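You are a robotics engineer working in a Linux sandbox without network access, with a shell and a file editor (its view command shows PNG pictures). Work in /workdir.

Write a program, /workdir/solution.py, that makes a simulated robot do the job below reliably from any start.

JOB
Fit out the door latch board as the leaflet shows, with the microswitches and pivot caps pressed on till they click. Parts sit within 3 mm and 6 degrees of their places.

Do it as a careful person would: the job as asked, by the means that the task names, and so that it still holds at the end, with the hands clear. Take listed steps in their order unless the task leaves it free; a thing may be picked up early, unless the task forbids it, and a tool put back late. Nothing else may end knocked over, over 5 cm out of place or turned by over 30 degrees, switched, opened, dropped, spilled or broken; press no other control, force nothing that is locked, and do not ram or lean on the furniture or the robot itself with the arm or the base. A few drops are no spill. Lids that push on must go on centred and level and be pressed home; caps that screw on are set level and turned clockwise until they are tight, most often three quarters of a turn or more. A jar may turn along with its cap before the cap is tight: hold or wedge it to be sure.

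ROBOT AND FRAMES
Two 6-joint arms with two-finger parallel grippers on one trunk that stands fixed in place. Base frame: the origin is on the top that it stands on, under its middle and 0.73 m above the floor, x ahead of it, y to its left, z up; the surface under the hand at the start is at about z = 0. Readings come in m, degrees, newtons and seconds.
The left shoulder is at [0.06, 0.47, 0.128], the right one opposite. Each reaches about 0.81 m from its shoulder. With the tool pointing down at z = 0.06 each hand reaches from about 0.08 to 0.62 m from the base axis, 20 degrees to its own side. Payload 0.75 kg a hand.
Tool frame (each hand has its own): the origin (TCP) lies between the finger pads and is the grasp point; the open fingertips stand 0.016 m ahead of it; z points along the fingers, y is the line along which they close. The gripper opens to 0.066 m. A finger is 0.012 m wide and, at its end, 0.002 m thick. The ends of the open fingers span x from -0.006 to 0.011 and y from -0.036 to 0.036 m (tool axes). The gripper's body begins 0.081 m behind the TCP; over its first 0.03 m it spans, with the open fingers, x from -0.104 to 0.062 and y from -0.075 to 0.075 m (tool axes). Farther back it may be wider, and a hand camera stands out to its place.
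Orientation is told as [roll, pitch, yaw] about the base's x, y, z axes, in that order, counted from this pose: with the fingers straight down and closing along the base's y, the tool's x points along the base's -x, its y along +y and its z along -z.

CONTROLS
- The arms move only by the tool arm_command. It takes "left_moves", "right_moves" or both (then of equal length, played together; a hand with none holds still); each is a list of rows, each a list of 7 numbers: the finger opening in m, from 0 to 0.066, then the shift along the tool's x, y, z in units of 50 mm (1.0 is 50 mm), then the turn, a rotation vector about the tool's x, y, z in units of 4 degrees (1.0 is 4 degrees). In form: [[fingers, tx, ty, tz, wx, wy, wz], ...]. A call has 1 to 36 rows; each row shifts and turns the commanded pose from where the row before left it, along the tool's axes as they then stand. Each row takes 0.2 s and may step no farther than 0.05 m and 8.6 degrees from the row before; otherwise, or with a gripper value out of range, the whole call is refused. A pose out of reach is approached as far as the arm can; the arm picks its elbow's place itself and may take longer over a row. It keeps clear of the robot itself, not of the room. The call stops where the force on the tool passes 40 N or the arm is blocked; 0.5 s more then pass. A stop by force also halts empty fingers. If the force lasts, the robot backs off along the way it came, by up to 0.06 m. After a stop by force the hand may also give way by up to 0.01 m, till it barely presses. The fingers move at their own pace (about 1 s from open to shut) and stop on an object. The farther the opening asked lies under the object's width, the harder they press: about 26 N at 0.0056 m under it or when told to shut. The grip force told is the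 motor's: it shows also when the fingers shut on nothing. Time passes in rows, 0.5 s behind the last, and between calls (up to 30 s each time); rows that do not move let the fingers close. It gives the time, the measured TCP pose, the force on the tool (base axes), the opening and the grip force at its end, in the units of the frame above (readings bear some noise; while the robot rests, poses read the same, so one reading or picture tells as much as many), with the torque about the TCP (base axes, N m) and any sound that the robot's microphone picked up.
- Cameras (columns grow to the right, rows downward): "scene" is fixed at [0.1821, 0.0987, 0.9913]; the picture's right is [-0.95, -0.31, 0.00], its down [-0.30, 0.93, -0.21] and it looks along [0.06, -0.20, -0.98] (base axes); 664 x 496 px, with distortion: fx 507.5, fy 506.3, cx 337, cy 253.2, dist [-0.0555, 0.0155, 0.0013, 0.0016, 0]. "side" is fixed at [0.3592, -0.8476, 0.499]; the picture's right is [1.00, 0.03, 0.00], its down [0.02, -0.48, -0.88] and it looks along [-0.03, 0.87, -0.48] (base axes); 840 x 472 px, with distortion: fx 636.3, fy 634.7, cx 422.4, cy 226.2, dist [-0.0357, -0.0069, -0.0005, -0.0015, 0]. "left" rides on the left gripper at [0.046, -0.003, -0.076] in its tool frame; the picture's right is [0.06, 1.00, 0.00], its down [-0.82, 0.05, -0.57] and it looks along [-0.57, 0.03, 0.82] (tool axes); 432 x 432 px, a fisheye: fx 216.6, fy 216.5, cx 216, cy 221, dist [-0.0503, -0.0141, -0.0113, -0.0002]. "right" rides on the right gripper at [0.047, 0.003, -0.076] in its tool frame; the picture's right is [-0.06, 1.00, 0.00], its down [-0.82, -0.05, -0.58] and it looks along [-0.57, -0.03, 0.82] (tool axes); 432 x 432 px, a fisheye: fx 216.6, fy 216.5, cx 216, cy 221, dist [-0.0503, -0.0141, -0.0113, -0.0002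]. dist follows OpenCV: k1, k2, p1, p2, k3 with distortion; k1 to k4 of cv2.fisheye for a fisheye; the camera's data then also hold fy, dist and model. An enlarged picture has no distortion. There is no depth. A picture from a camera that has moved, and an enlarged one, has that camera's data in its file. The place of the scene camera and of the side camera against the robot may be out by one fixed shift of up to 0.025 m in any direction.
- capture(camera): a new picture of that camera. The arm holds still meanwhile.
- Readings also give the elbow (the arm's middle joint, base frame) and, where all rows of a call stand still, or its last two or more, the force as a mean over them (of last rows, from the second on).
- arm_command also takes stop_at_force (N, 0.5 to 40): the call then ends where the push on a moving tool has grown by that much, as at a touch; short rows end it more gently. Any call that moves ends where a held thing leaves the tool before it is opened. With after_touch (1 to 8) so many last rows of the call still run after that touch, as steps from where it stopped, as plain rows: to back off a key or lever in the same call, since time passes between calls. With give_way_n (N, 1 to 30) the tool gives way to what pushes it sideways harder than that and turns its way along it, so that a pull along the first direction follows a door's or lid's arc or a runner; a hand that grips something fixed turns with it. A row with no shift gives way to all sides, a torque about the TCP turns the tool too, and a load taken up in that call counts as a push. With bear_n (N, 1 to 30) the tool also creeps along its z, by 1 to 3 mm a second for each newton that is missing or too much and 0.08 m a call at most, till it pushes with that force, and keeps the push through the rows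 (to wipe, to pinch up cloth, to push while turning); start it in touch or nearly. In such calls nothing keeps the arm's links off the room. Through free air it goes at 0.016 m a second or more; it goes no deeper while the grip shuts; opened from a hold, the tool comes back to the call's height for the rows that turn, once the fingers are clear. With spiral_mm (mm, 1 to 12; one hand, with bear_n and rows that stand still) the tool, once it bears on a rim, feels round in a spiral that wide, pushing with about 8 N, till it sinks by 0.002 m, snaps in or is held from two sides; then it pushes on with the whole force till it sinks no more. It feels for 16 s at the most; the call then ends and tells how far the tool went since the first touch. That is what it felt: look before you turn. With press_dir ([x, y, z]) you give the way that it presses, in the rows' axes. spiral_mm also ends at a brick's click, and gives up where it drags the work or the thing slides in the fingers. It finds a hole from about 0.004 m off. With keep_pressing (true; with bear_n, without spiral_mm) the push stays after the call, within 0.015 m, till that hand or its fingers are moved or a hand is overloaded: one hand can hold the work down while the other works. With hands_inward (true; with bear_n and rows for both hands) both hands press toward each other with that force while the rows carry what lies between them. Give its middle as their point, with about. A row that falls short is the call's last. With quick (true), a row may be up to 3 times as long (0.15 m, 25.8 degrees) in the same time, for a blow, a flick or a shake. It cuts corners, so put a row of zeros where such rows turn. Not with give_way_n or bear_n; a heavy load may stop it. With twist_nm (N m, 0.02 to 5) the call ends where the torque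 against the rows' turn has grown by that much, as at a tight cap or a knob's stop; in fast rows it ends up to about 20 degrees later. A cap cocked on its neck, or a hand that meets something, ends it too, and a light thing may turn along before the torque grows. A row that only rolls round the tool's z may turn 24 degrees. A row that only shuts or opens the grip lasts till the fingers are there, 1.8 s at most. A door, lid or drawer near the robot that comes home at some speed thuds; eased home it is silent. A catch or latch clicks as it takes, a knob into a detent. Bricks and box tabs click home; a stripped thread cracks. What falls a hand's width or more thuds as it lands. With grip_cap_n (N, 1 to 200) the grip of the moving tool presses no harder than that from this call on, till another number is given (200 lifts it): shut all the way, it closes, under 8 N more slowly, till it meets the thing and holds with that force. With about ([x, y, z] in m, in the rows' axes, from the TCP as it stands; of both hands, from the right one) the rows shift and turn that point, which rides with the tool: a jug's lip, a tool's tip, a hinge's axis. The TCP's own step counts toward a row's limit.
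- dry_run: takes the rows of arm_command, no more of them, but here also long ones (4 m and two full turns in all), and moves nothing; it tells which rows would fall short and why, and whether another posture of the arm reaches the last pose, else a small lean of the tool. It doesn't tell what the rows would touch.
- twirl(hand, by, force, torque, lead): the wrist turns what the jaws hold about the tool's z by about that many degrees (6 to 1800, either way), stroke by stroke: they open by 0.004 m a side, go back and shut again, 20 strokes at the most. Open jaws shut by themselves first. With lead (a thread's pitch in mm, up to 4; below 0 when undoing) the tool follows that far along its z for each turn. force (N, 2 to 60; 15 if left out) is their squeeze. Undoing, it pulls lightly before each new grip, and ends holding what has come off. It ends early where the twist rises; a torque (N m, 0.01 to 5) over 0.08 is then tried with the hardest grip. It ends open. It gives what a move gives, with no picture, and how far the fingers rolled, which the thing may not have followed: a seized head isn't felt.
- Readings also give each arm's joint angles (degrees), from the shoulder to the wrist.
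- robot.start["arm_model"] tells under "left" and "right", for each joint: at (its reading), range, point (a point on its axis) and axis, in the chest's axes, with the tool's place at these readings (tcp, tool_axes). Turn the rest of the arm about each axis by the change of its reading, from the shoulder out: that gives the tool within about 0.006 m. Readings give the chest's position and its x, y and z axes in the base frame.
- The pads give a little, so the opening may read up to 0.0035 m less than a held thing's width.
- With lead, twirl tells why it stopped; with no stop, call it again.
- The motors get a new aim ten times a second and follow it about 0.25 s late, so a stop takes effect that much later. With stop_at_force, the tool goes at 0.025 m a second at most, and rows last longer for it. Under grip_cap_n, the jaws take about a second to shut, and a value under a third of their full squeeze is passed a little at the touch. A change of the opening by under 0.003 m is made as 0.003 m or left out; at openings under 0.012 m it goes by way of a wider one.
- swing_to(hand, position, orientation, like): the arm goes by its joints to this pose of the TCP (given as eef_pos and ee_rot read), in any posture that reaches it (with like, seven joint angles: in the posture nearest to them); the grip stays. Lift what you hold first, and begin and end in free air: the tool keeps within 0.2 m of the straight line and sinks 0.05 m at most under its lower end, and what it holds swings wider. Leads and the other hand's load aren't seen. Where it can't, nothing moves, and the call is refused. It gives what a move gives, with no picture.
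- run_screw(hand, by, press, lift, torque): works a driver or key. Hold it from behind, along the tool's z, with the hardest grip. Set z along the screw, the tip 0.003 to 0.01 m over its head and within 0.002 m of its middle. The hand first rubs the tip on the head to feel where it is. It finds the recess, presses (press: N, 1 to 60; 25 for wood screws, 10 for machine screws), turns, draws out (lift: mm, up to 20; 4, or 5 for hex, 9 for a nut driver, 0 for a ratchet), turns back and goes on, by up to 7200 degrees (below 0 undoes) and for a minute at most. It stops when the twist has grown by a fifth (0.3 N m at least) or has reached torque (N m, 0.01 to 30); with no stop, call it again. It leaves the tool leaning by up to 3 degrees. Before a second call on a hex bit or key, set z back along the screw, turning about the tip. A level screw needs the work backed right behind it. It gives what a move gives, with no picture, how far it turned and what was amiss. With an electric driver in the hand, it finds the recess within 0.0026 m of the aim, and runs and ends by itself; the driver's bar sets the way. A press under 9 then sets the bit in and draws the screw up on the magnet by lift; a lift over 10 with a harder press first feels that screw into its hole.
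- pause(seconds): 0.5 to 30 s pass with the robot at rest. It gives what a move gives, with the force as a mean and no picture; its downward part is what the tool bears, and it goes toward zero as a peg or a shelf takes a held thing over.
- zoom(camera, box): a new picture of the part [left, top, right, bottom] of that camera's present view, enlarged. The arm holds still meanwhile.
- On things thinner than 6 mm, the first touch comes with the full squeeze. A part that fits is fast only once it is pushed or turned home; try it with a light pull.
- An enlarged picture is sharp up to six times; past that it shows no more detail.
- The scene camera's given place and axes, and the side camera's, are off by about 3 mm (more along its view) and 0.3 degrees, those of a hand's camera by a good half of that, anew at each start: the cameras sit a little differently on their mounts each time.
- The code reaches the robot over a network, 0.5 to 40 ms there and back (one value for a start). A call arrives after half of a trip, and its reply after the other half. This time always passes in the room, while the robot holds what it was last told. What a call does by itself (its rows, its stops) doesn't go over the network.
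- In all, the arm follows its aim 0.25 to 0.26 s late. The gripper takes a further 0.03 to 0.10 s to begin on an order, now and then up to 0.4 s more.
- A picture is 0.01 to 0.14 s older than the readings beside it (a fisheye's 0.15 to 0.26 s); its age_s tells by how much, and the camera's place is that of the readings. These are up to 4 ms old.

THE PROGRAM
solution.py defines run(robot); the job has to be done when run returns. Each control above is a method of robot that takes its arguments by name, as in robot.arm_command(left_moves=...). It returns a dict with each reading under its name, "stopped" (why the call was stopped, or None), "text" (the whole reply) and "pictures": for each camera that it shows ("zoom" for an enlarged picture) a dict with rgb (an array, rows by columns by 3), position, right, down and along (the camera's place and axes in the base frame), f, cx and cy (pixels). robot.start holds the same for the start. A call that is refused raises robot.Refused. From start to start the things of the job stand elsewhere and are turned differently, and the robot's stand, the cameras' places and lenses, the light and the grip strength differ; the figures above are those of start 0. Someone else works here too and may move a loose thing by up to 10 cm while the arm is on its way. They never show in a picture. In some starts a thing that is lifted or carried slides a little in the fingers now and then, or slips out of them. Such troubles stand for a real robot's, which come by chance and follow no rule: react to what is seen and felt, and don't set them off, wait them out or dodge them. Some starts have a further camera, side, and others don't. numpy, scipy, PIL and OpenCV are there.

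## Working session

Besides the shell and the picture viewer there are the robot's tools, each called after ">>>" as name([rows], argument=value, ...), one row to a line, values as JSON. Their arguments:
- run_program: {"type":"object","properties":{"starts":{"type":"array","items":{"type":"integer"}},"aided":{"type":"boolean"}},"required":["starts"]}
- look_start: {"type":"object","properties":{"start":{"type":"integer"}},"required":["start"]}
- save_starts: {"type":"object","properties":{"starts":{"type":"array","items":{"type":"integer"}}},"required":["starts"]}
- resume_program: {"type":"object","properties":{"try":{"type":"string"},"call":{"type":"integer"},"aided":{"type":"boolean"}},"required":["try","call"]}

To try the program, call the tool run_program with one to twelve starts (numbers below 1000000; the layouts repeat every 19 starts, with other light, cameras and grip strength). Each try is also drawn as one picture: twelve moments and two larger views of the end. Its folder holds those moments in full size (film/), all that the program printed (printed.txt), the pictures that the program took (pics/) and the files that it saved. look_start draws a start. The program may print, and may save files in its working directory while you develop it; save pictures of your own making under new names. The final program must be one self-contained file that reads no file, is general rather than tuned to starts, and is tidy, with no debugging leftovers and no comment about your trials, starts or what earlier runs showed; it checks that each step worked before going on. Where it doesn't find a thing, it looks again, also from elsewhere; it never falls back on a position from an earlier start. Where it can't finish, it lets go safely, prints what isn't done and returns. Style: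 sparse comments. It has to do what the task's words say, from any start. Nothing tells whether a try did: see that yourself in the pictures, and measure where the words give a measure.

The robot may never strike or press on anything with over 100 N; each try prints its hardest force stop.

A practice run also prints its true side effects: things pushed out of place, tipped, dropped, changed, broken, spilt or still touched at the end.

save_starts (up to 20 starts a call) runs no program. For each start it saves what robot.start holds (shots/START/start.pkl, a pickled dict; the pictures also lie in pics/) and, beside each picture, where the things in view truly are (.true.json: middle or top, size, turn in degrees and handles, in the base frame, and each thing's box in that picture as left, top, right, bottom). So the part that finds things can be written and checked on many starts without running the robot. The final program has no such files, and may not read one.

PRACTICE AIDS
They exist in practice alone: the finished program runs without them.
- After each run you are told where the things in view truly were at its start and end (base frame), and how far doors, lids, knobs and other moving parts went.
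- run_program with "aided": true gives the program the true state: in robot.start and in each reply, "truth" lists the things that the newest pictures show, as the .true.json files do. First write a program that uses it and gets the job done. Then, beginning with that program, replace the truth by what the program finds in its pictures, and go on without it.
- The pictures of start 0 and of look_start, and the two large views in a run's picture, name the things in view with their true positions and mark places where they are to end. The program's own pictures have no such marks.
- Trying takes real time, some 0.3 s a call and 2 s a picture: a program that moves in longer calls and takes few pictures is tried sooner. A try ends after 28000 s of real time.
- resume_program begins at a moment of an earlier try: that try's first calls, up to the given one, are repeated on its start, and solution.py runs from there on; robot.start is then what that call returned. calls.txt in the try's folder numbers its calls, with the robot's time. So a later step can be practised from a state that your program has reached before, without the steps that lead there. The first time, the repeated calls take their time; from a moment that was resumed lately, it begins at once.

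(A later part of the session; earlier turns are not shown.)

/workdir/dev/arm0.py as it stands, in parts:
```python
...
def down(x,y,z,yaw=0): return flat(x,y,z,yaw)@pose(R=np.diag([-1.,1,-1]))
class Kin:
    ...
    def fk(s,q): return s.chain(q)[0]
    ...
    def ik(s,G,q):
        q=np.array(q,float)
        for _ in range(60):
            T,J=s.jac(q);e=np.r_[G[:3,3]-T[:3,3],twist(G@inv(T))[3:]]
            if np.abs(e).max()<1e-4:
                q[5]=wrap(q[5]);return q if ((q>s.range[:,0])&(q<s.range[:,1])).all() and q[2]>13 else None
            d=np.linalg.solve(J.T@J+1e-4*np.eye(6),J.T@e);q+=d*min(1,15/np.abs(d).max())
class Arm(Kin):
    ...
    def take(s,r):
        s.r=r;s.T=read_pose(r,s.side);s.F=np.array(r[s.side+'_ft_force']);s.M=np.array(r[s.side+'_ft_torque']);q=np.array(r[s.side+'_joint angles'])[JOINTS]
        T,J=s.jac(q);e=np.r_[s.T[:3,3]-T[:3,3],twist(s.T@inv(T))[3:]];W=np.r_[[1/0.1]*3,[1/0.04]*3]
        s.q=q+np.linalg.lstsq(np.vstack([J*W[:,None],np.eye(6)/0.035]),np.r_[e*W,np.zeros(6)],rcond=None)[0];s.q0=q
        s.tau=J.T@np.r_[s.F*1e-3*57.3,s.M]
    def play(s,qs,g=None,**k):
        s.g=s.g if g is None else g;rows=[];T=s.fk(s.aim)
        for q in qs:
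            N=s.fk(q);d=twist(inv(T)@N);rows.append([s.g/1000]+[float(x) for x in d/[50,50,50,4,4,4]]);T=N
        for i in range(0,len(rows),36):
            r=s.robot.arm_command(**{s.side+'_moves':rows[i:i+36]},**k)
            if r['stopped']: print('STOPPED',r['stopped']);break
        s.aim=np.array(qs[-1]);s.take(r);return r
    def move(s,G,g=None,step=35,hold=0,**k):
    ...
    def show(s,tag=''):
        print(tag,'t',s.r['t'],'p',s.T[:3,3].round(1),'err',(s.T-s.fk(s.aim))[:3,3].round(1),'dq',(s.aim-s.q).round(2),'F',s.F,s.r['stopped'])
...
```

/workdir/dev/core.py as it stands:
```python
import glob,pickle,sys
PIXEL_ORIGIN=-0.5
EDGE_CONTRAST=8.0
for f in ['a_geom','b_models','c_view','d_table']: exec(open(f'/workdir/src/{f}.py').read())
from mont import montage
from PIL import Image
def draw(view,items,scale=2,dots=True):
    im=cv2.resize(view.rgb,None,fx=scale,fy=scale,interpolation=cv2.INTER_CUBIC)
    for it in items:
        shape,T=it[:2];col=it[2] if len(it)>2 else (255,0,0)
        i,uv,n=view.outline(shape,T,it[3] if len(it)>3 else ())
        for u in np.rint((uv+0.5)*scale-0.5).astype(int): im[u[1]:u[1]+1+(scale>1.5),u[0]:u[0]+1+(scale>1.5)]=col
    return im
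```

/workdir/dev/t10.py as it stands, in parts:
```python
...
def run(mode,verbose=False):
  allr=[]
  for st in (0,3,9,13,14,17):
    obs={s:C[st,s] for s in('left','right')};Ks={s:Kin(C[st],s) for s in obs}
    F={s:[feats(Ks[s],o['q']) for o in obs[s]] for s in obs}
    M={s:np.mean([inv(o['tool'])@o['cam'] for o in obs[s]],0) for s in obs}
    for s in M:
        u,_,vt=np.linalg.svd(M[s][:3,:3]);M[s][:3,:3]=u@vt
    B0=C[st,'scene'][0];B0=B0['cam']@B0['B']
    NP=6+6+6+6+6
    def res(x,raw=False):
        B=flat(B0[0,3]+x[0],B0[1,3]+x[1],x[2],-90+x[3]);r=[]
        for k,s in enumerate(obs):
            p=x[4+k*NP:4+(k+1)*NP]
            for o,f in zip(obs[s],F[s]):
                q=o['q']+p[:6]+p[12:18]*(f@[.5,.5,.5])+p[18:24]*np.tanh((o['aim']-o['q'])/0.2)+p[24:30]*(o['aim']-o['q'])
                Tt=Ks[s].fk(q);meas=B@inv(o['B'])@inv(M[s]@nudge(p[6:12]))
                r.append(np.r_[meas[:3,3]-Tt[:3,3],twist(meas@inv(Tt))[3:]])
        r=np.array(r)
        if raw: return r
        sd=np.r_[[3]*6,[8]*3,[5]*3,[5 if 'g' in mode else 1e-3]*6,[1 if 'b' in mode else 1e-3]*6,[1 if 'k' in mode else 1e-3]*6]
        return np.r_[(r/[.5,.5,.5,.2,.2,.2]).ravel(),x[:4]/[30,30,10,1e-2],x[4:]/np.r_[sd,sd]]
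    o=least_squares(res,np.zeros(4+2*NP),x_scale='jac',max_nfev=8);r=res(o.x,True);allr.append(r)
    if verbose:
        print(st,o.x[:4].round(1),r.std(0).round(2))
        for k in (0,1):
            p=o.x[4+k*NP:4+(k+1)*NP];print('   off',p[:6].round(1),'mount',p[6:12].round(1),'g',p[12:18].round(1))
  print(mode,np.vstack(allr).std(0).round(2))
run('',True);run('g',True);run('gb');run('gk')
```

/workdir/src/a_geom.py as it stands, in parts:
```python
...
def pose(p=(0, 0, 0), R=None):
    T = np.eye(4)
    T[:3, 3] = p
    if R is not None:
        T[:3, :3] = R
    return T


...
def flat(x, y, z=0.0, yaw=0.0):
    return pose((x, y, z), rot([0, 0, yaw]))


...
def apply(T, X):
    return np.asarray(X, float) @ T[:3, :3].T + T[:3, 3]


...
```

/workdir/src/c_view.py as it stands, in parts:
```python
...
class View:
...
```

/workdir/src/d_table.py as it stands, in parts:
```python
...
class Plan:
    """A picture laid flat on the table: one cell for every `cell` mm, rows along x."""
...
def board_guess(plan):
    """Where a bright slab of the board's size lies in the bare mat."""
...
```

```bash
cd /workdir; export OMP_NUM_THREADS=1; cat dev/plot.py
cat > dev/t11.py <<'E'
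from arm0 import *
C=pickle.load(open('dev/cal.pkl','rb'))
off={0:(1,3.6),3:(-2.7,5),9:(-2.3,4.9),13:(-1.5,6),14:(5,-1.3),17:(3.5,4.4)}
for st,s in ((14,'left'),(17,'right'),(3,'right')):
    K=Kin(C[st],s);B0=C[st,'scene'][0];B0=B0['cam']@B0['B'];B=flat(B0[0,3]+off[st][0],B0[1,3]+off[st][1],0,-90)
    print(st,s)
    for o in C[st,s]:
        M=inv(o['tool'])@o['cam'];meas=B@inv(o['B'])@inv(M)
        q=K.ik(meas,o['q'])
        print(o['q'].round(0),(q-o['q']).round(1) if q is not None else None,(o['aim']-o['q']).round(1),round(o['quality'],2))
E
python dev/t11.py
```

```text
import cv2,numpy as np
COL=[(220,0,0),(0,140,0),(0,0,230),(200,130,0),(160,0,160),(0,150,150),(0,0,0)]
def plot(series,title='',size=(430,300),lines=True,xl=None,yl=None):
    W,H=size;im=np.full((H,W,3),255,np.uint8)
    X=np.concatenate([s[0] for s in series]);Y=np.concatenate([s[1] for s in series])
    x0,x1=xl or (X.min(),X.max()+1e-9);y0,y1=yl or (Y.min(),Y.max()+1e-9)
    fx=lambda x:int(45+(x-x0)/(x1-x0)*(W-55));fy=lambda y:int(H-20-(y-y0)/(y1-y0)*(H-40))
    def ticks(a,b):
        st=10**np.floor(np.log10((b-a)/3));st*=[1,2,5,10][np.searchsorted([2.2,4.4,11],(b-a)/st/3)];return np.arange(np.ceil(a/st)*st,b,st)
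    for t in ticks(x0,x1): cv2.line(im,(fx(t),20),(fx(t),H-20),(225,)*3);cv2.putText(im,f'{round(t,4):g}',(fx(t)-10,H-5),0,0.38,(0,0,0))
    for t in ticks(y0,y1): cv2.line(im,(45,fy(t)),(W-10,fy(t)),(225,)*3);cv2.putText(im,f'{round(t,4):g}',(2,fy(t)+4),0,0.38,(0,0,0))
    for k,(x,y) in enumerate(series):
        P=[(fx(a),fy(b)) for a,b in zip(x,y)]
        for p in P: cv2.circle(im,p,2,COL[k%7],-1)
        if lines:
            for a,b in zip(P,P[1:]): cv2.line(im,a,b,COL[k%7])
    cv2.putText(im,title,(50,13),0,0.45,(0,0,0));return im
14 left
[ 55.  37.  60.   0.  83. -54.] [-0.5 -3.8  5.7  3.6 -2.1 -0.1] [-0.1 -0.3 -0.3  0.1  0.1 -0.3] 0.85
[ 49.  24.  73.   5.  84. -37.] [-0.6 -3.7  5.2  3.5 -1.8 -0.2] [-0.3 -0.8  0.3  0.   0.   0.4] 0.83
[ 49.  15.  85.  -1.  79. -33.] [-0.5 -3.6  4.5  3.3 -1.3  0.3] [ 0.2 -0.8  0.3 -0.4  0.1  0.6] 0.82
[ 59.  53.  29.   1.  97. -10.] [-0.5 -7.6 13.5  3.5 -6.2 -0.3] [ 0.  -1.2  2.4  0.3 -1.3  0.4] 0.85
[51. 19. 90. -2. 71. -4.] [-0.6 -3.4  4.4  3.6 -1.1 -0.1] [-0.2 -0.9  0.4 -0.3  0.   0.5] 0.8
[50. 15. 87. -2. 80. -1.] [-0.5 -3.6  4.4  3.4 -0.9  0.2] [-0.5 -1.  -0.2  0.  -0.1  0.3] 0.77
[53. 21. 76.  1. 86.  8.] [-0.5 -3.7  4.9  3.6 -1.3  0. ] [-0.2  0.2 -0.1  0.2 -0.  -0. ] 0.81
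[52. 25. 69.  1. 84.  8.] [-0.5 -4.4  6.2  3.4 -2.3 -0.1] [-0.5 -0.1  0.5  0.3 -0.6 -0.1] 0.86
[56. 32. 72.  0. 75. 17.] [-0.5 -3.7  5.4  3.7 -1.8 -0. ] [ 0.  -0.1  0.9  0.1 -0.3  0.2] 0.85
[54. 28. 75. -0. 77. 32.] [-0.7 -3.8  5.5  4.  -1.8 -0.4] [-0.2 -0.9  0.3 -0.1  0.3  0.2] 0.88
[61. 50. 41.  0. 91. 40.] [-0.3 -5.8  9.9  3.6 -4.3 -0.1] [-0.1 -0.   0.2  0.4 -0.2  0.3] 0.82
[56. 36. 66. -0. 84. 38.] [-0.6 -4.2  6.5  3.9 -2.5 -0.2] [-0.4 -1.1  0.6  0.2 -0.5 -0.3] 0.89
[56. 21. 77.  1. 81. 45.] [-0.4 -3.5  4.6  3.7 -1.1  0.7] [ 0.1 -1.1  0.8  0.2 -0.3  0.2] 0.75
[57. 32. 71.  0. 80. 60.] [-0.4 -4.   5.9  4.  -2.1 -0.2] [ 0.3  0.2  0.1  0.1 -0.5  0.2] 0.83
[55. 26. 83. -1. 72. 64.] [-0.4 -3.6  5.1  4.  -1.6 -0.1] [-0.4 -1.   0.5 -0.  -0.4  0. ] 0.79
[52. 24. 86.  1. 72. 63.] [-0.6 -3.6  4.9  4.1 -1.4 -0.4] [-0.1 -0.6  0.1  0.  -0.  -0.1] 0.85
[ 52.  24.  71.  -1.  87. 109.] [-0.4 -4.3  6.   3.8 -2.1  0.1] [-0.2 -0.1  0.1 -0.1 -0.3  0.3] 0.89
[ 52.  22.  85.  -3.  71. 112.] [-0.2 -3.7  5.1  3.7 -1.7  0.2] [ 0.2 -0.9  0.4 -0.2 -0.2  0.1] 0.91
[ 56.  36.  67.  -2.  76. 122.] [-0.1 -4.1  6.3  3.7 -2.5  0.3] [ 0.1 -0.1  0.3  0.3 -0.4  0.3] 0.85
[ 56.  26.  79.  -2.  72. 132.] [ 0.  -3.7  5.2  3.6 -1.8  0.5] [ 0.1 -0.8 -0.1  0.1  0.2  0.2] 0.9
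[ 56.  30.  61.  -0.  89. 158.] [-0.1 -4.4  6.3  3.8 -2.4  0.4] [-0.4  0.3 -0.2  0.3 -0.3  0.4] 0.85
[ 48.  18.  92.   3.  71. 151.] [-0.2 -3.6  4.7  3.8 -1.6  0.1] [ 0.  -0.5 -0.3 -0.2  0.3  0.1] 0.88
17 right
[ 48.  22.  76.  -1.  86. 140.] [-1.1 -1.5  1.2  3.1  0.7 -0.3] [ 0.2 -1.2 -0.1  0.   0.1 -0. ] 0.88
[ 56.  33.  71.  -1.  74. 126.] [-0.9 -1.9  2.   3.   0.3 -0.2] [ 0.1 -0.  -0.2  0.2 -0.2 -0.4] 0.86
[ 56.  27.  78.  -0.  71. 113.] [-1.  -1.9  1.8  3.2  0.5 -0.3] [-0.1 -1.1  0.2 -0.   0.2 -0.3] 0.91
[ 52.  24.  88.   2.  70. 103.] [-0.8 -1.9  1.9  2.8  0.4  0.1] [-0.3 -1.1  0.5  0.3 -0.1 -0.5] 0.89
[ 53.  28.  79.  -0.  74. 103.] [-0.9 -2.   2.1  2.9  0.3 -0.1] [ 0.2  0.2 -0.1 -0.1 -0.2 -0.5] 0.88
[53. 32. 59.  1. 93. 99.] [-1.  -2.2  2.5  3.1  0.1 -0.2] [-0.3  0.5 -0.9  0.2  0.5 -0.6] 0.85
[56. 35. 53.  2. 95. 90.] [-3.1  1.4 -3.9  6.1  5.2 -1.8] [ 0.   0.3 -0.4  0.2  0.  -0.5] 0.71
[50. 19. 81.  3. 84. 77.] [-3.7  2.3 -5.3  6.4  7.6 -2.3] [-0.4 -0.9  0.2  0.4  0.  -0.8] 0.81
[53. 35. 62.  0. 81. 79.] [-1.  -2.2  2.7  3.1  0.2 -0.3] [ 0.2  0.3 -0.6 -0.1 -0.   0.1] 0.87
[53. 27. 77. -0. 77. 74.] [-0.8 -2.2  2.6  2.8  0.1  0. ] [-0.2 -1.2  0.4  0.  -0.3 -0.5] 0.88
[52. 25. 80. -2. 75. 60.] [-0.9 -2.2  2.4  2.9  0.3 -0.1] [-0.2 -1.2  0.4  0.  -0.2 -0.5] 0.89
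[58. 44. 51. -0. 86. 63.] [-0.9 -2.9  4.   2.9 -0.7 -0.1] [ 0.   0.  -0.3  0.4 -0.  -0. ] 0.91
[56. 39. 62. -1. 82. 62.] [-0.9 -2.5  3.3  2.9 -0.4 -0.1] [-0.1 -1.4  0.3  0.1  0.1 -0.5] 0.92
[48. 23. 75. -2. 85. 22.] [-1.3 -2.1  2.1  3.1  0.8 -0.5] [-0.3 -1.3  0.4  0.1  0.  -0.5] 0.88
[59. 37. 65.  1. 79. 26.] [-1.1 -2.4  3.   3.   0.2 -0.2] [ 0.2 -0.2  0.3  0.2 -0.6  0.1] 0.84
[ 57.  53.  35.   3.  91. -15.] [-1.3 -3.4  5.3  2.9 -1.  -0.6] [-0.3 -0.5  0.6  0.3 -0.6 -0.3] 0.85
[ 57.  47.  47.  -1.  87. -15.] [-1.1 -2.7  3.8  2.7 -0.2 -0.3] [ 0.2 -1.8  0.8  0.1 -0.2 -0.1] 0.85
[ 51.  27.  81.   3.  72. -26.] [-1.5 -2.   2.1  3.   0.7 -0.8] [-0.2 -1.1  0.3  0.2  0.  -0.4] 0.85
[ 57.  38.  57.  -2.  81. -45.] [-1.4 -2.   2.3  3.   0.6 -0.6] [ 0.2 -0.1  0.1 -0.1 -0.3 -0.2] 0.86
[ 47.  25.  72.   0.  87. -56.] [-1.7 -1.2  0.9  3.   1.4 -1. ] [-0.1 -1.2  0.2  0.2  0.2 -0.3] 0.85
[ 51.  26.  81.   0.  70. -59.] [-1.6 -1.5  1.3  3.1  1.3 -0.8] [ 0.1  0.4  0.3  0.3 -0.2 -0.5] 0.84
[ 48.  20.  80.   1.  80. -65.] [-1.9 -1.2  0.9  3.3  1.6 -1.3] [-0.2 -1.  -0.3  0.3  0.1 -0.1] 0.85
3 right
[ 56.  38.  49.  -2.  93. 143.] [-3.4 -1.7  2.5  4.2  1.6  0.4] [ 0.1 -1.1  0.6  0.2 -0.7 -0.1] 0.87
[ 54.  36.  52.  -0.  90. 133.] [-3.5 -1.4  2.   4.3  1.9  0.3] [-0.4 -1.5  1.   0.5 -0.6 -0.4] 0.85
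[ 57.  48.  40.   1.  93. 127.] [-3.4 -2.4  3.9  4.2  0.9  0.4] [ 0.2  0.1 -0.4  0.6  0.2  0. ] 0.83
[ 53.  31.  77.  -1.  73. 121.] [-3.8 -0.8  0.9  4.3  2.4  0.1] [-0.  -1.4  0.6  0.1  0.1 -0.3] 0.87
[48. 30. 63. -1. 88. 81.] [-4.  -0.9  1.1  4.3  2.  -0.1] [-0.1 -1.1  0.4  0.2 -0.  -0.3] 0.85
[53. 36. 66. -1. 80. 81.] [-3.8 -1.1  1.4  4.2  2.1  0.1] [ 0.2 -0.1  1.3  0.3 -0.6 -0. ] 0.85
[53. 37. 62. -1. 80. 80.] [-3.7 -1.1  1.5  4.1  2.   0.2] [-0.3 -0.2  0.6  0.5 -0.7 -0.3] 0.84
[49. 32. 73. -3. 74. 66.] [-4.  -0.6  0.6  4.2  2.3 -0. ] [-0.1 -1.5  0.9  0.2 -0.2 -0.1] 0.84
[50. 32. 75. -2. 74. 65.] [-4.  -0.6  0.6  4.2  2.3 -0.1] [ 0.4 -1.4  1.   0.2 -0.3 -0.1] 0.86
[59. 56. 29.  2. 94. 65.] [-3.5 -3.6  6.5  4.1 -0.5  0.1] [ 0.1 -1.2  2.2  0.7 -1.4 -0.6] 0.91
[58. 48. 41.  1. 93. 48.] [-3.7 -2.1  3.5  4.1  1.   0.1] [-0.4 -1.9  1.2  0.3 -0.5 -0.3] 0.91
[47. 32. 69.  1. 81.  9.] [-4.1 -0.1 -0.2  4.3  2.5 -0.2] [-0.  -0.8 -0.2  0.4  0.4 -0.2] 0.83
[51. 30. 65. -3. 90. 10.] [-4.  -0.6  0.7  3.9  1.9  0. ] [ 0.3 -1.7  0.3  0.1 -0.3  0.2] 0.85
[52. 34. 55. -2. 92.  9.] [-4.  -1.   1.3  4.3  1.6 -0.1] [ 0.3 -0.1  0.4  0.5 -0.6 -0.4] 0.86
[ 52.  34.  72.  -0.  74. -20.] [-3.9 -0.2 -0.1  4.2  2.5  0.2] [-0.2 -1.3  1.1  0.3 -0.5 -0.1] 0.79
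[ 57.  43.  54.  -1.  84. -20.] [-3.7 -0.9  1.1  4.3  1.9  0.2] [ 0.  -0.6  1.1  0.2 -1.   0.2] 0.83
[ 51.  25.  85.  -3.  68. -50.] [-4.1  0.2 -0.7  4.5  2.7 -0.3] [-0.4 -0.9  0.5  0.2 -0.3 -0.4] 0.79
[ 47.  26.  81.  -1.  73. -60.] [-4.   0.6 -1.4  4.4  3.2 -0.1] [-0.3  0.3 -0.2  0.2 -0.2 -0.3] 0.83
[ 50.  26.  71.  -1.  87. -60.] [-4.3  0.7 -1.3  4.8  3.1 -0.5] [ 0.1 -1.1 -0.1  0.3 -0.2 -0.1] 0.83
```

```bash
cd /workdir; export OMP_NUM_THREADS=1
python - <<'E'
s=open('dev/t10.py').read()
s=s.replace("o=least_squares(res,np.zeros(4+2*NP),x_scale='jac',max_nfev=8);r=res(o.x,True);allr.append(r)","""x=np.zeros(4+2*NP);nobs=sum(len(v) for v in obs.values())
    for it in range(5):
        r0=res(x);J=np.array([(res(x+d)-r0)/1e-4 for d in 1e-4*np.eye(len(x))]).T
        w=np.ones(len(r0))
        if it>1: w[:6*nobs]=np.repeat(1/(1+(r0[:6*nobs].reshape(-1,6)**2).mean(1)/4),6)
        x-=np.linalg.lstsq(J*w[:,None],r0*w,rcond=None)[0]
    o=type('o',(),dict(x=x));r=res(o.x,True);r=r[np.abs(r[:,3:]).max(1)<1.2];allr.append(r)""").replace("print(st,o.x[:4]","print(st,nobs-len(r),o.x[:4]")
s=s.replace("run('',True);run('g',True);run('gb');run('gk')","run('');run('g',True);run('gb');run('gk')").replace("[8]*3,[5]*3,","[3]*3,[1]*3,")
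open('dev/t10.py','w').write(s)
E
time python dev/t10.py
```

```text
 [0.43 0.29 0.31 0.11 0.16 0.08]
0 1 [0.3 8.6 0.2 0. ] [0.32 0.25 0.21 0.11 0.14 0.06]
   off [-0.8  0.7 -0.5  1.2  3.7 -2. ] mount [ 0.2 -0.4 -1.8 -0.2 -0.1  0.2] g [ 0.  -0.1 -0.3 -0.8 -1.1  0.7]
   off [ 0.6 -0.7  0.9 -1.6  1.  -0.6] mount [-0.2  2.3 -0.3  0.  -0.1 -0.1] g [ 0.   0.2 -0.3 -0.4 -0.2  0.3]
3 0 [-9.1 16.7  0.2 -0. ] [0.48 0.3  0.24 0.1  0.16 0.06]
   off [-0.5 -0.7  0.1  1.3 -0.3 -1.2] mount [-0.1 -0.  -1.8  0.1 -0.1  0.1] g [-0.   0.1  0.1  0.8  1.  -0.1]
   off [-2.3  1.  -1.7  4.4  3.2  1.3] mount [-1.9  0.7  0.9 -0.3 -0.2  0.3] g [-0.  -0.2  0.3 -2.2 -1.   0. ]
9 3 [-8.2 14.4  3.4  0. ] [0.27 0.22 0.23 0.1  0.15 0.05]
   off [ 0.5  0.3 -0.8 -2.   2.7 -4.1] mount [-1.5  0.9 -0.4 -0.2 -0.4  0.5] g [ 0.   0.  -0.1 -0.8 -0.9  0.3]
   off [ 0.6 -1.7  0.8  0.3 -0.3  2. ] mount [-0.6  0.2  4.2 -0.1 -0.1  0.3] g [-0.   0.3 -0.5  0.4  1.1  0.1]
13 0 [ 0.4 22.9  2.3  0. ] [0.41 0.39 0.19 0.11 0.16 0.09]
   off [-1.3  0.3 -0.6  0.7  0.6 -1.8] mount [-2.6  3.  -2.6  0.  -0.2  0.4] g [ 0.  -0.1  0.4 -2.5 -1.2  0.3]
   off [-1.4 -1.1 -0.3  5.1 -1.4  0.3] mount [-1.3 -1.   0.8  0.  -0.4 -0.1] g [-0.   0.2 -0.2  1.6  2.   0.4]
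14 1 [19.7 -7.4  2.1  0. ] [0.45 0.26 0.25 0.09 0.14 0.1 ]
   off [-1.3 -0.9  0.1  3.6  0.4 -0.8] mount [ 2.2 -0.3 -0.7  0.2  0.1 -0.1] g [ 0.   0.1 -0.   0.6  0.7 -0.9]
   off [-1.7 -1.1  0.4  3.3  1.5 -2.5] mount [ 0.1  0.  -0.1 -0.   0.2 -0.2] g [ 0.   0.2 -0.1 -0.5 -0.3 -0.5]
17 5 [11.2  8.4  0.9 -0. ] [0.36 0.33 0.4  0.16 0.18 0.05]
   off [ 0.5 -1.2  1.  -0.8 -1.1  1.6] mount [ 1.3 -1.6 -0.1 -0.2  0.1 -0.3] g [-0.   0.3 -0.4  0.7  0.9  0.2]
   off [-1.5  0.5 -0.1  2.8  0.9 -0.7] mount [-1.4  2.1 -6.4  0.1  0.1  0.2] g [-0.  -0.2 -0.1 -1.  -0.6  0. ]
g [0.39 0.3  0.26 0.11 0.15 0.07]
gb [0.38 0.28 0.26 0.11 0.15 0.07]
gk [0.37 0.28 0.25 0.11 0.15 0.07]
real	0m42.691s
user	0m42.648s
sys	0m0.036s
```

```bash
cd /workdir; cat > solution.py <<'E'
import sys; sys.path.insert(0,'/workdir/dev')
from arm0 import *
def run(robot):
    rng=np.random.default_rng(1)
    A={s:Arm(robot,s) for s in('left','right')}
    home={'left':down(200,430,250),'right':down(200,-430,250)}
    for s in A: A[s].move(home[s])
    p=robot.capture(camera='scene')['pictures']['scene'];v=View(p)
    sc,TB=board_guess(Plan(v,v.T,(0,640,-480,480),4,15))
    D=[];E=[]
    for side,a in A.items():
        c=apply(TB,[-40 if side=='left' else 50,0,0])
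        a.move(down(c[0],c[1],110,90 if side=='left' else -90))
        for g in (66,50,35,20,15,8,0,66):
            r=a.play([a.aim],g);r=robot.pause(seconds=0.6);a.take(r)
            for k in range(2):
                p=robot.capture(camera=side)['pictures'][side] if k==0 else robot.zoom(camera=side,box=[136,136,296,296] if g<30 else [96,96,336,336])['pictures']['zoom']
                D.append(dict(side=side,pic=p,g=g,gap=r[side+'_finger_gap'],T=a.T,ff=r[side+'_finger_force']))
        G=down(c[0],c[1],90,90 if side=='left' else -90)
        for name,rows in (('fast',3),('mid',6),('slow',14)):
            for k in range(10):
                s=rng.uniform(-1.5,1.5,2);dz=(k%5)*2
                H=pose((*s,0))@G
                q0=a.ik(pose((0,0,25))@H,a.aim)
                pre=q0+np.array([1.5,-1,1.5,1.5,1.5,2.5])
                n=int(round(rows*(25+dz)/25))
                qs=[(a.aim+pre)/2,pre,pre,(pre+q0)/2,q0,q0]+[a.ik(pose((0,0,25-(25+dz)*(i+1)/n))@H,q0) for i in range(n)]
                r=a.play(qs);q1=a.q.copy();T1=a.T.copy()
                a.take(robot.pause(seconds=1))
                E.append(dict(side=side,name=name,dz=dz,aim=a.aim,q=a.q))
                print(side,name,dz,'err',(a.T-a.fk(a.aim))[:3,3].round(2),'dq',(a.aim-a.q).round(2),'creep',(a.T-T1)[:3,3].round(2))
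        T=a.fk(a.aim);t0=a.r['t']
        for k in range(2):
            T=pose((3,3,10))@T
            r=robot.swing_to(hand=side,position=list(T[:3,3]/1000),orientation=list(Rotation.from_matrix(T[:3,:3]@np.diag([-1.,1,-1])).as_euler('xyz',degrees=True)),like=a.r[side+'_joint angles'])
            a.take(r);a.aim=a.ik(T,a.aim);a.show('swing %.1f'%(r['t']-t0));t0=r['t']
        print(r['text'])
        for k in range(3):
            q0=a.ik(pose((0,0,25))@G,a.aim);pre=q0+np.array([1.5,-1,1.5,1.5,1.5,2.5]);n=6
            a.play([(a.aim+pre)/2,pre,pre,(pre+q0)/2,q0,q0]+[a.ik(pose((0,0,25-25*(i+1)/n))@G,q0) for i in range(n)]);a.show('after')
        a.move(pose((0,0,60))@G);a.move(home[side])
    pickle.dump(dict(D=D,E=E),open('D.pkl','wb'))
E
```

```text
(no output)
```

>>> run_program(starts=[0,3,14], aided=true)

```text
start 0: the program crashed; ended at 23 s after 35 calls; force stops 0; side effects: none; picture: runs/008_start0/film.png
truly, at the start (base frame, m): orange latch lever middle [0.469, -0.185, 0.007], turned 72.0 degrees; yellow latch lever middle [0.178, -0.028, 0.007], turned 116.0 degrees; grey microswitch middle [0.295, 0.135, 0.006], turned 68.0 degrees; red microswitch middle [0.149, -0.175, 0.006], turned 32.0 degrees; blue microswitch middle [0.442, 0.171, 0.006], turned 56.0 degrees; pivot cap middle [0.488, -0.047, 0.006], turned -14.0 degrees; pivot cap middle [0.193, -0.365, 0.006], turned 98.0 degrees; fan wheel middle [0.374, 0.281, 0.024], turned -90.0 degrees; terminal cover middle [0.259, 0.29, 0.007], turned -90.0 degrees; leaflet middle [0.649, -0.09, 0.133], turned -98.0 degrees; orange thrust collar middle [0.259, 0.345, 0.004], turned -90.0 degrees; thumb nut middle [0.389, 0.38, 0.01], turned -90.0 degrees; fuse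 carton middle [0.639, 0.24, 0.018], turned -84.0 degrees; blue spacer middle [0.259, 0.39, 0.01], turned -90.0 degrees; gold bearing strap middle [0.324, 0.41, 0.006], turned -95.0 degrees; thumb nut middle [0.389, 0.435, 0.01], turned -90.0 degrees
truly, at the end (base frame, m): orange latch lever middle [0.469, -0.185, 0.007], turned 72.0 degrees; yellow latch lever middle [0.178, -0.028, 0.007], turned 116.0 degrees; grey microswitch middle [0.295, 0.135, 0.006], turned 68.0 degrees; red microswitch middle [0.149, -0.175, 0.006], turned 32.0 degrees; blue microswitch middle [0.442, 0.171, 0.006], turned 56.0 degrees; pivot cap middle [0.488, -0.047, 0.006], turned -14.0 degrees; pivot cap middle [0.193, -0.365, 0.006], turned 98.0 degrees; blue spacer middle [0.259, 0.435, 0.01], turned -90.0 degrees; blue spacer middle [0.259, 0.39, 0.01], turned -90.0 degrees; orange thrust collar middle [0.259, 0.345, 0.004], turned -90.0 degrees; gold bearing strap middle [0.324, 0.41, 0.006], turned -95.0 degrees; terminal cover middle [0.259, 0.29, 0.007], turned -90.0 degrees; thumb nut middle [0.389, 0.435, 0.01], turned -90.0 degrees; thumb nut middle [0.389, 0.38, 0.01], turned -90.0 degrees; fan bracket middle [0.354, 0.56, 0.049], turned -90.0 degrees; fan wheel middle [0.374, 0.281, 0.024], turned -90.0 degrees
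unreachable [ 352.          -52.          110.          127.27922061 -127.27922061   -0.        ]
Traceback (most recent call last):
  File "solution.py", line 25, in run
    pre=q0+np.array([1.5,-1,1.5,1.5,1.5,2.5])
        ~~^~~~~~~~~~~~~~~~~~~~~~~~~~~~~~~~~~~
TypeError: unsupported operand type(s) for +: 'NoneType' and 'float'

start 3: the program ran to its end; ended at 386 s after 203 calls; force stops 0; side effects: none; picture: runs/008_start3/film.png
truly, at the start (base frame, m): orange latch lever middle [0.477, -0.047, 0.007], turned 37.0 degrees; yellow latch lever middle [0.466, 0.112, 0.007], turned 30.0 degrees; grey microswitch middle [0.342, 0.215, 0.006], turned -120.0 degrees; red microswitch middle [0.466, -0.167, 0.006], turned -52.0 degrees; blue microswitch middle [0.224, -0.012, 0.006], turned 111.0 degrees; pivot cap middle [0.275, -0.015, 0.006], turned 16.0 degrees; pivot cap middle [0.517, -0.212, 0.006], turned 159.0 degrees; fan wheel middle [0.374, 0.381, 0.024], turned -90.0 degrees; terminal cover middle [0.259, 0.39, 0.007], turned -90.0 degrees; diode carton middle [0.639, -0.34, 0.025], turned -99.0 degrees; leaflet middle [0.651, 0.022, 0.133], turned -89.0 degrees; orange thrust collar middle [0.259, 0.445, 0.004], turned -90.0 degrees; thumb nut middle [0.389, 0.48, 0.01], turned -90.0 degrees; blue spacer middle [0.259, 0.49, 0.01], turned -90.0 degrees; coupler carton middle [0.629, -0.47, 0.03], turned -87.0 degrees; fuse carton middle [0.639, 0.34, 0.018], turned -84.0 degrees
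truly, at the end (base frame, m): orange latch lever middle [0.477, -0.047, 0.007], turned 37.0 degrees; yellow latch lever middle [0.466, 0.112, 0.007], turned 30.0 degrees; grey microswitch middle [0.342, 0.215, 0.006], turned -120.0 degrees; red microswitch middle [0.466, -0.167, 0.006], turned -52.0 degrees; blue microswitch middle [0.224, -0.012, 0.006], turned 111.0 degrees; pivot cap middle [0.275, -0.015, 0.006], turned 16.0 degrees; pivot cap middle [0.517, -0.212, 0.006], turned 159.0 degrees; terminal cover middle [0.259, 0.39, 0.007], turned -90.0 degrees; orange thrust collar middle [0.259, 0.445, 0.004], turned -90.0 degrees; blue spacer middle [0.259, 0.49, 0.01], turned -90.0 degrees; blue spacer middle [0.259, 0.535, 0.01], turned -90.0 degrees; gold bearing strap middle [0.324, 0.51, 0.006], turned -95.0 degrees; fan wheel middle [0.374, 0.381, 0.024], turned -90.0 degrees; thumb nut middle [0.389, 0.48, 0.01], turned -90.0 degrees; thumb nut middle [0.389, 0.535, 0.01], turned -90.0 degrees; fan bracket middle [0.354, 0.66, 0.049], turned -90.0 degrees
id 6 err [-1.82  2.1   5.5 ] dq [-0.3   0.51  0.16 -0.01 -0.11 -0.48] creep [ 0.  -0.3 -0.5]
right mid 8 err [-1.34  2.62  6.  ] dq [-0.29  0.34  0.55  0.02 -0.39 -0.41] creep [ 0.1 -0.3 -0.9]
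right slow 0 err [-2.56  2.01  4.8 ] dq [-0.4   0.53 -0.02  0.13 -0.04 -0.48] creep [ 0.1 -0.2 -0.3]
right slow 2 err [-1.6  2.8  6. ] dq [-0.44  0.12  0.94  0.33 -0.73 -0.68] creep [ 0.  -0.2 -0.5]
right slow 4 err [-1.23  2.67  7.6 ] dq [-0.29  0.27  1.    0.04 -0.86 -0.51] creep [ 0.  -0.2 -0.5]
right slow 6 err [-2.03  2.31  6.7 ] dq [-0.41  0.63  0.18  0.23 -0.15 -0.51] creep [ 0.  -0.3 -0.4]
right slow 8 err [-2.49  2.77  7.9 ] dq [-0.51  0.42  0.79  0.3  -0.82 -0.41] creep [ 0.  -0.3 -0.5]
right slow 0 err [-1.77  2.18  7.2 ] dq [-0.38  0.6   0.34  0.23 -0.3  -0.62] creep [ 0.  -0.2 -0.5]
right slow 2 err [-2.57  2.61  7.6 ] dq [-0.53  0.66  0.31  0.36 -0.33 -0.48] creep [ 0.2  0.  -0.7]
right slow 4 err [-2.49  2.71  7.5 ] dq [-0.48  0.64  0.33  0.23 -0.31 -0.42] creep [ 0.  -0.3 -0.5]
right slow 6 err [-2.93  2.34  7.7 ] dq [-0.51  0.75  0.16  0.27 -0.31 -0.37] creep [ 0.  -0.2 -0.5]
right slow 8 err [-2.19  2.03  8.6 ] dq [-0.34  0.68  0.46  0.04 -0.61 -0.25] creep [-0.1 -0.1 -0.4]
swing 0.8 t 370.0 p [374.2 -48.8  82. ] err [ -5.3  -1.7 -10. ] dq [-0.37 -0.33 -1.35  0.04  0.43 -0.2 ] F [-6.6 -7.8 -1.1] None
swing 0.8 t 370.8 p [377.  -45.1  91. ] err [ -5.5  -1.  -11. ] dq [-0.42 -0.39 -1.41  0.03  0.52 -0.2 ] F [-6.3 -7.9 -2.5] None
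t: 370.8
left_eef_pos: [0.199, 0.4296, 0.2453]
left_ee_rot: [0.4, 0.5, 0.2]
left_ft_force: [0.1, 0.0, -0.6]
left_ft_torque: [0.01, 0.01, 0.01]
left_finger_gap: 0.0659
left_finger_force: 0.0
left_joint angles: [16.4, -40.4, 0.0, 120.8, -0.2, 100.2, 16.5]
left_elbow: [-0.0827, 0.5118, 0.3952]
right_eef_pos: [0.377, -0.0451, 0.091]
right_ee_rot: [-0.7, -1.0, -89.8]
right_ft_force: [-6.3, -7.9, -2.5]
right_ft_torque: [0.07, -0.02, -0.06]
right_finger_gap: 0.0655
right_finger_force: 0.0
right_joint angles: [53.3, 39.3, 0.0, 56.7, 0.0, 85.2, 143.0]
right_elbow: [0.201, -0.281, 0.3219]
chest position: [-0.0, 0.0, 0.128]
chest axes: [[1.0, 0.0, 0.0], [0.0, 1.0, 0.0], [0.0, 0.0, 1.0]]
after t 373.8 p [373.4 -48.8  84.6] err [-2.6  1.2 -5.4] dq [-0.27 -0.65  0.11 -0.1  -0.16 -0.22] F [0.4 1.  1.7] None
after t 376.7 p [374.7 -50.4  84.5] err [-1.3 -0.4 -5.5] dq [-0.03 -0.46 -0.26 -0.17  0.12 -0.2 ] F [0.9 1.9 1.7] None
after t 379.6 p [373.7 -49.   84.7] err [-2.3  1.  -5.3] dq [-0.2  -0.47 -0.19 -0.17  0.16 -0.09] F [0.3 1.6 1.7] None

start 14: the program ran to its end; ended at 385 s after 203 calls; force stops 0; side effects: none; picture: runs/008_start14/film.png
truly, at the start (base frame, m): orange latch lever middle [0.294, -0.206, 0.007], turned 117.0 degrees; yellow latch lever middle [0.485, -0.046, 0.007], turned -71.0 degrees; grey microswitch middle [0.237, 0.172, 0.006], turned -102.0 degrees; red microswitch middle [0.448, 0.076, 0.006], turned -47.0 degrees; blue microswitch middle [0.219, 0.0, 0.006], turned -105.0 degrees; pivot cap middle [0.356, -0.219, 0.006], turned -15.0 degrees; pivot cap middle [0.418, -0.178, 0.006], turned 143.0 degrees; diode carton middle [0.639, -0.34, 0.025], turned -99.0 degrees; fan wheel middle [0.374, 0.381, 0.024],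 turned -90.0 degrees; terminal cover middle [0.259, 0.39, 0.007], turned -90.0 degrees; leaflet middle [0.651, 0.019, 0.133], turned -85.0 degrees; coupler carton middle [0.629, -0.47, 0.03], turned -87.0 degrees; orange thrust collar middle [0.259, 0.445, 0.004], turned -90.0 degrees; foot carton middle [0.739, -0.33, 0.025], turned -86.0 degrees; thumb nut middle [0.389, 0.48, 0.01], turned -90.0 degrees; blue spacer middle [0.259, 0.49, 0.01], turned -90.0 degrees
truly, at the end (base frame, m): orange latch lever middle [0.294, -0.206, 0.007], turned 117.0 degrees; yellow latch lever middle [0.485, -0.046, 0.007], turned -71.0 degrees; grey microswitch middle [0.237, 0.172, 0.006], turned -102.0 degrees; red microswitch middle [0.448, 0.076, 0.006], turned -47.0 degrees; blue microswitch middle [0.219, 0.0, 0.006], turned -105.0 degrees; pivot cap middle [0.356, -0.219, 0.006], turned -15.0 degrees; pivot cap middle [0.418, -0.178, 0.006], turned 143.0 degrees; terminal cover middle [0.259, 0.39, 0.007], turned -90.0 degrees; orange thrust collar middle [0.259, 0.445, 0.004], turned -90.0 degrees; blue spacer middle [0.259, 0.49, 0.01], turned -90.0 degrees; blue spacer middle [0.259, 0.535, 0.01], turned -90.0 degrees; fan wheel middle [0.374, 0.381, 0.024], turned -90.0 degrees; gold bearing strap middle [0.324, 0.51, 0.006], turned -95.0 degrees; thumb nut middle [0.389, 0.48, 0.01], turned -90.0 degrees; thumb nut middle [0.389, 0.535, 0.01], turned -90.0 degrees; fan bracket middle [0.354, 0.66, 0.049], turned -90.0 degrees
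 creep [ 0.  -0.1 -0.4]
right mid 6 err [1.48 1.9  5.  ] dq [-0.12 -0.12  1.18  0.39 -0.71 -0.15] creep [-0.1  0.  -1.3]
right mid 8 err [1.76 2.02 5.9 ] dq [-0.04 -0.12  1.35  0.22 -0.88 -0.03] creep [-0.1 -0.1 -0.7]
right slow 0 err [0.44 2.51 3.  ] dq [-0.22 -0.31  1.14  0.32 -0.63 -0.24] creep [ 0.1 -0.2 -0.4]
right slow 2 err [0.8 2.  5.2] dq [-0.12 -0.02  1.03  0.22 -0.63 -0.05] creep [ 0.  -0.2 -0.5]
right slow 4 err [0.57 1.57 5.2 ] dq [-0.23 -0.13  1.24  0.5  -0.99 -0.19] creep [ 0.  -0.2 -0.4]
right slow 6 err [1.27 2.81 5.5 ] dq [-0.13 -0.12  1.27  0.24 -0.66 -0.11] creep [ 0.  -0.2 -0.5]
right slow 8 err [0.61 1.67 7.1 ] dq [-0.13 -0.03  1.41  0.23 -1.2   0.04] creep [ 0.1 -0.2 -0.5]
right slow 0 err [1.63 1.88 5.6 ] dq [-0.07 -0.32  1.64  0.3  -1.22 -0.09] creep [ 0.  -0.1 -0.4]
right slow 2 err [0.43 2.11 5.6 ] dq [-0.15 -0.15  1.34  0.2  -1.   -0.07] creep [ 0.  -0.2 -0.4]
right slow 4 err [0.71 2.41 6.6 ] dq [-0.16 -0.27  1.75  0.23 -1.35  0.01] creep [ 0.  -0.3 -0.4]
right slow 6 err [1.77 2.04 7.2 ] dq [-0.04 -0.22  1.76  0.24 -1.34 -0.02] creep [ 0.  -0.2 -0.5]
right slow 8 err [1.01 2.33 7.4 ] dq [-0.11  0.05  1.35  0.19 -0.94  0.07] creep [ 0.1 -0.2 -0.5]
swing 0.8 t 369.4 p [339.7 -26.5  82.1] err [-3.8 -3.4 -9.9] dq [-0.2  -0.41 -1.17  0.14  0.12 -0.03] F [-6.1 -7.9 -0.8] None
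swing 0.8 t 370.2 p [342.3 -22.6  91.4] err [ -4.2  -2.5 -10.6] dq [-0.29 -0.4  -1.33  0.14  0.34 -0.06] F [-6.  -8.2 -1.7] None
t: 370.2
left_eef_pos: [0.2002, 0.4299, 0.2459]
left_ee_rot: [0.1, 0.6, 0.0]
left_ft_force: [0.3, 0.4, -0.3]
left_ft_torque: [0.0, 0.01, -0.01]
left_finger_gap: 0.0659
left_finger_force: 0.1
left_joint angles: [15.9, -40.1, 0.0, 120.5, 0.1, 100.2, 15.8]
left_elbow: [-0.0819, 0.51, 0.396]
right_eef_pos: [0.3423, -0.0226, 0.0914]
right_ee_rot: [-0.6, -1.3, -89.8]
right_ft_force: [-6.0, -8.2, -1.7]
right_ft_torque: [0.04, -0.04, -0.09]
right_finger_gap: 0.0659
right_finger_force: 0.0
right_joint angles: [57.8, 39.1, 0.0, 57.0, -0.1, 85.2, 147.5]
right_elbow: [0.1851, -0.271, 0.3229]
chest position: [0.0001, -0.0, 0.1279]
chest axes: [[1.0, 0.0, 0.0], [0.0, 1.0, 0.0], [0.0, 0.0, 1.0]]
after t 373.2 p [337.8 -25.8  85.9] err [-2.2  0.2 -4.1] dq [-0.23 -0.49  0.07  0.04 -0.26 -0.06] F [-0.5  1.4  2.5] None
after t 376.1 p [336.9 -25.5  85. ] err [-3.1  0.5 -5. ] dq [-0.22 -0.49 -0.1  -0.26 -0.14  0.02] F [1.1 2.4 1.9] None
after t 379.0 p [337.3 -25.6  84.4] err [-2.7  0.4 -5.6] dq [-0.27 -0.45 -0.3   0.01  0.15 -0.27] F [0.3 1.7 2.5] None
```

```bash
cd /workdir; grep -E "^left|^right (fast|mid)|swing|after" runs/008_start3/printed.txt | grep -v "_" | cut -c1-130
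```

```text
left fast 0 err [ 0.16 -1.85  4.7 ] dq [-0.09 -0.07  1.01 -0.05 -0.7  -0.27] creep [ 0.4  0.7 -1.2]
left fast 2 err [-1.43 -1.85  3.9 ] dq [-0.19  0.21  0.37 -0.14 -0.27 -0.37] creep [ 0.   0.4 -1.1]
left fast 4 err [-0.24 -2.77  7.  ] dq [-0.17  0.21  0.97 -0.06 -0.57 -0.39] creep [ 0.   0.2 -0.4]
left fast 6 err [-1.58 -2.93  4.3 ] dq [-0.3  -0.03  0.87 -0.06 -0.61 -0.32] creep [ 0.   0.1 -1.5]
left fast 8 err [-0.05 -2.68  5.3 ] dq [-0.19  0.14  0.76  0.04 -0.34 -0.19] creep [ 0.   0.1 -0.5]
left fast 0 err [-0.86 -2.21  3.6 ] dq [-0.26 -0.09  0.86  0.12 -0.59 -0.46] creep [ 0.   0.1 -0.3]
left fast 2 err [-1.49 -3.27  4.5 ] dq [-0.35  0.    0.86  0.04 -0.49 -0.47] creep [-0.1  0.2 -1.4]
left fast 4 err [-1.21 -2.96  5.4 ] dq [-0.26  0.25  0.6  -0.07 -0.27 -0.53] creep [ 0.3  0.5 -0.4]
left fast 6 err [-0.9  -2.51  4.6 ] dq [-0.28  0.37  0.21  0.12  0.12 -0.48] creep [ 0.1  0.1 -0.5]
left fast 8 err [ 1.89 -2.49  5.1 ] dq [-0.03 -0.08  1.12  0.1  -0.46 -0.25] creep [ 0.   0.  -0.6]
left mid 0 err [-0.45 -3.34  5.  ] dq [-0.26 -0.16  1.25  0.03 -0.68 -0.12] creep [ 0.1  0.3 -0.8]
left mid 2 err [ 0.44 -2.44  2.6 ] dq [-0.1  -0.23  0.91 -0.06 -0.42 -0.17] creep [ 0.   0.1 -0.5]
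left mid 4 err [-0.08 -2.77  5.  ] dq [-0.18 -0.07  1.07  0.   -0.61 -0.16] creep [ 0.   0.1 -1.3]
left mid 6 err [-0.22 -3.53  5.9 ] dq [-0.29 -0.02  1.17  0.12 -0.57 -0.32] creep [ 0.   0.2 -0.5]
left mid 8 err [ 0.32 -3.51  6.7 ] dq [-0.22 -0.12  1.51  0.05 -0.93 -0.55] creep [ 0.   0.2 -0.5]
left mid 0 err [ 0.25 -2.05  5.6 ] dq [-0.05  0.01  1.05 -0.16 -0.68 -0.17] creep [-0.5  0.7 -1.4]
left mid 2 err [-0.37 -3.03  3.5 ] dq [-0.17 -0.29  1.2  -0.14 -0.71 -0.16] creep [ 0.   0.2 -0.4]
left mid 4 err [ 1.06 -2.55  6.4 ] dq [-0.11 -0.01  1.25  0.11 -0.69 -0.1 ] creep [ 0.   0.2 -0.4]
left mid 6 err [ 0.28 -3.79  7.1 ] dq [-0.22 -0.23  1.77  0.02 -1.11 -0.24] creep [ 0.   0.1 -0.5]
left mid 8 err [ 0.42 -2.89  6.6 ] dq [-0.17 -0.07  1.39  0.06 -0.89 -0.18] creep [ 0.1  0.2 -0.4]
left slow 0 err [ 1.18 -2.16  7.1 ] dq [-0.1  -0.07  1.49  0.15 -0.98 -0.25] creep [ 0.   0.1 -0.5]
left slow 2 err [ 0.32 -3.38  6.1 ] dq [-0.22 -0.12  1.38  0.11 -0.73 -0.44] creep [ 0.   0.1 -0.5]
left slow 4 err [ 1.68 -2.23  7.2 ] dq [-0.01 -0.23  1.8   0.04 -1.21 -0.28] creep [ 0.   0.1 -0.4]
left slow 6 err [-0.03 -3.06  6.6 ] dq [-0.21 -0.01  1.28  0.03 -0.76 -0.52] creep [ 0.1  0.2 -0.4]
left slow 8 err [ 1.26 -3.06  8.9 ] dq [-0.07  0.04  1.63 -0.04 -1.   -0.21] creep [ 0.   0.1 -0.5]
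left slow 0 err [ 0.35 -3.26  6.3 ] dq [-0.19 -0.31  1.77  0.02 -1.14 -0.38] creep [ 0.   0.2 -0.3]
left slow 2 err [ 0.73 -2.61  5.3 ] dq [-0.08 -0.31  1.58 -0.06 -1.05 -0.16] creep [ 0.   0.1 -0.4]
left slow 4 err [ 0.13 -3.14  7.3 ] dq [-0.19  0.11  1.2   0.02 -0.69 -0.31] creep [ 0.   0.1 -0.4]
left slow 6 err [ 1.23 -2.98  9.  ] dq [-0.12 -0.19  2.07  0.09 -1.49 -0.23] creep [-0.1  0.1 -0.5]
left slow 8 err [ 0.07 -3.22  8.4 ] dq [-0.24 -0.2   1.97  0.12 -1.48 -0.46] creep [-0.1  0.3 -0.6]
swing 0.8 t 179.9 p [376.3  42.2  83.9] err [-3.8 -0.7 -8.1] dq [-0.42 -0.67 -0.36  0.11  0.08 -0.62] F [-2.8  1.3  0. ] None
swing 0.8 t 180.7 p [378.5  47.4  87.1] err [ -4.6   1.5 -14.9] dq [-0.34 -1.1  -0.91  0.1   0.09 -0.36] F [-4.   5.  -1.7] None
after t 183.6 p [374.2  40.   83.3] err [-1.8 -0.  -6.7] dq [-0.07 -0.64 -0.15 -0.26 -0.03 -0.16] F [ 0.4 -1.7  1.8] None
after t 186.6 p [373.5  39.1  84.6] err [-2.5 -0.9 -5.4] dq [-0.25 -0.71  0.24 -0.07 -0.34 -0.46] F [ 1.  -0.8  1.9] None
after t 189.5 p [373.9  39.4  84.1] err [-2.1 -0.6 -5.9] dq [-0.15 -0.7   0.11 -0.18 -0.18 -0.25] F [0.  0.5 1.6] None
right fast 0 err [-0.92  3.08  5.4 ] dq [-0.32 -0.03  1.09  0.11 -0.74 -0.58] creep [ 0.  -0.2 -0.5]
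right fast 2 err [-0.14  3.04  5.5 ] dq [-0.26 -0.11  1.25  0.12 -0.81 -0.49] creep [ 0.2 -0.4 -0.6]
right fast 4 err [-1.01  2.75  5.9 ] dq [-0.39  0.31  0.59  0.33 -0.31 -0.59] creep [ 0.  -0.2 -0.7]
right fast 6 err [-0.95  2.78  4.9 ] dq [-0.34  0.19  0.6   0.22 -0.27 -0.43] creep [-0.2 -0.7 -1.4]
right fast 8 err [0.78 2.71 5.6 ] dq [-0.19  0.08  0.93  0.22 -0.37 -0.3 ] creep [-0.1 -0.2 -0.5]
right fast 0 err [-0.05  3.05  4.5 ] dq [-0.22 -0.18  1.19  0.05 -0.67 -0.22] creep [ 0.  -0.2 -0.5]
right fast 2 err [-1.88  2.63  3.2 ] dq [-0.33  0.25  0.17 -0.01  0.02 -0.33] creep [ 0.  -0.6 -1.6]
right fast 4 err [-0.77  2.53  4.9 ] dq [-0.35  0.16  0.66  0.31 -0.38 -0.31] creep [-0.3 -0.5 -1.7]
right fast 6 err [-2.02  2.24  3.1 ] dq [-0.41  0.3   0.06  0.22  0.03 -0.25] creep [ 0.2 -0.1 -0.8]
right fast 8 err [-1.18  2.04  6.1 ] dq [-0.28  0.37  0.51  0.12 -0.41 -0.15] creep [ 0.1  0.  -0.5]
right mid 0 err [-0.28  2.16  5.4 ] dq [-0.28  0.2   0.68  0.33 -0.39 -0.31] creep [-0.1 -0.1 -0.5]
right mid 2 err [-0.21  2.86  5.1 ] dq [-0.25  0.11  0.78  0.11 -0.33 -0.24] creep [ 0.  -0.2 -0.4]
right mid 4 err [-1.99  3.51  5.4 ] dq [-0.45  0.27  0.54  0.14 -0.22 -0.57] creep [ 0.  -0.2 -0.5]
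right mid 6 err [-1.38  2.41  5.  ] dq [-0.31  0.37  0.29  0.1  -0.1  -0.28] creep [-0.1 -0.1 -0.5]
right mid 8 err [-0.63  3.55  5.6 ] dq [-0.34  0.12  0.86  0.14 -0.38 -0.33] creep [ 0.  -0.1 -1.4]
right mid 0 err [-0.57  2.36  5.  ] dq [-0.27  0.26  0.51  0.19 -0.2  -0.25] creep [ 0.  -0.1 -0.5]
right mid 2 err [-1.29  2.48  5.8 ] dq [-0.32  0.24  0.69  0.1  -0.53 -0.36] creep [ 0.  -0.2 -0.5]
right mid 4 err [-1.49  2.54  6.3 ] dq [-0.41  0.46  0.4   0.31 -0.24 -0.26] creep [ 0.  -0.2 -0.7]
right mid 6 err [-1.82  2.1   5.5 ] dq [-0.3   0.51  0.16 -0.01 -0.11 -0.48] creep [ 0.  -0.3 -0.5]
right mid 8 err [-1.34  2.62  6.  ] dq [-0.29  0.34  0.55  0.02 -0.39 -0.41] creep [ 0.1 -0.3 -0.9]
swing 0.8 t 370.0 p [374.2 -48.8  82. ] err [ -5.3  -1.7 -10. ] dq [-0.37 -0.33 -1.35  0.04  0.43 -0.2 ] F [-6.6 -7.8 -1.1] None
swing 0.8 t 370.8 p [377.  -45.1  91. ] err [ -5.5  -1.  -11. ] dq [-0.42 -0.39 -1.41  0.03  0.52 -0.2 ] F [-6.3 -7.9 -2.5] None
after t 373.8 p [373.4 -48.8  84.6] err [-2.6  1.2 -5.4] dq [-0.27 -0.65  0.11 -0.1  -0.16 -0.22] F [0.4 1.  1.7] None
after t 376.7 p [374.7 -50.4  84.5] err [-1.3 -0.4 -5.5] dq [-0.03 -0.46 -0.26 -0.17  0.12 -0.2 ] F [0.9 1.9 1.7] None
after t 379.6 p [373.7 -49.   84.7] err [-2.3  1.  -5.3] dq [-0.2  -0.47 -0.19 -0.17  0.16 -0.09] F [0.3 1.6 1.7] None
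```

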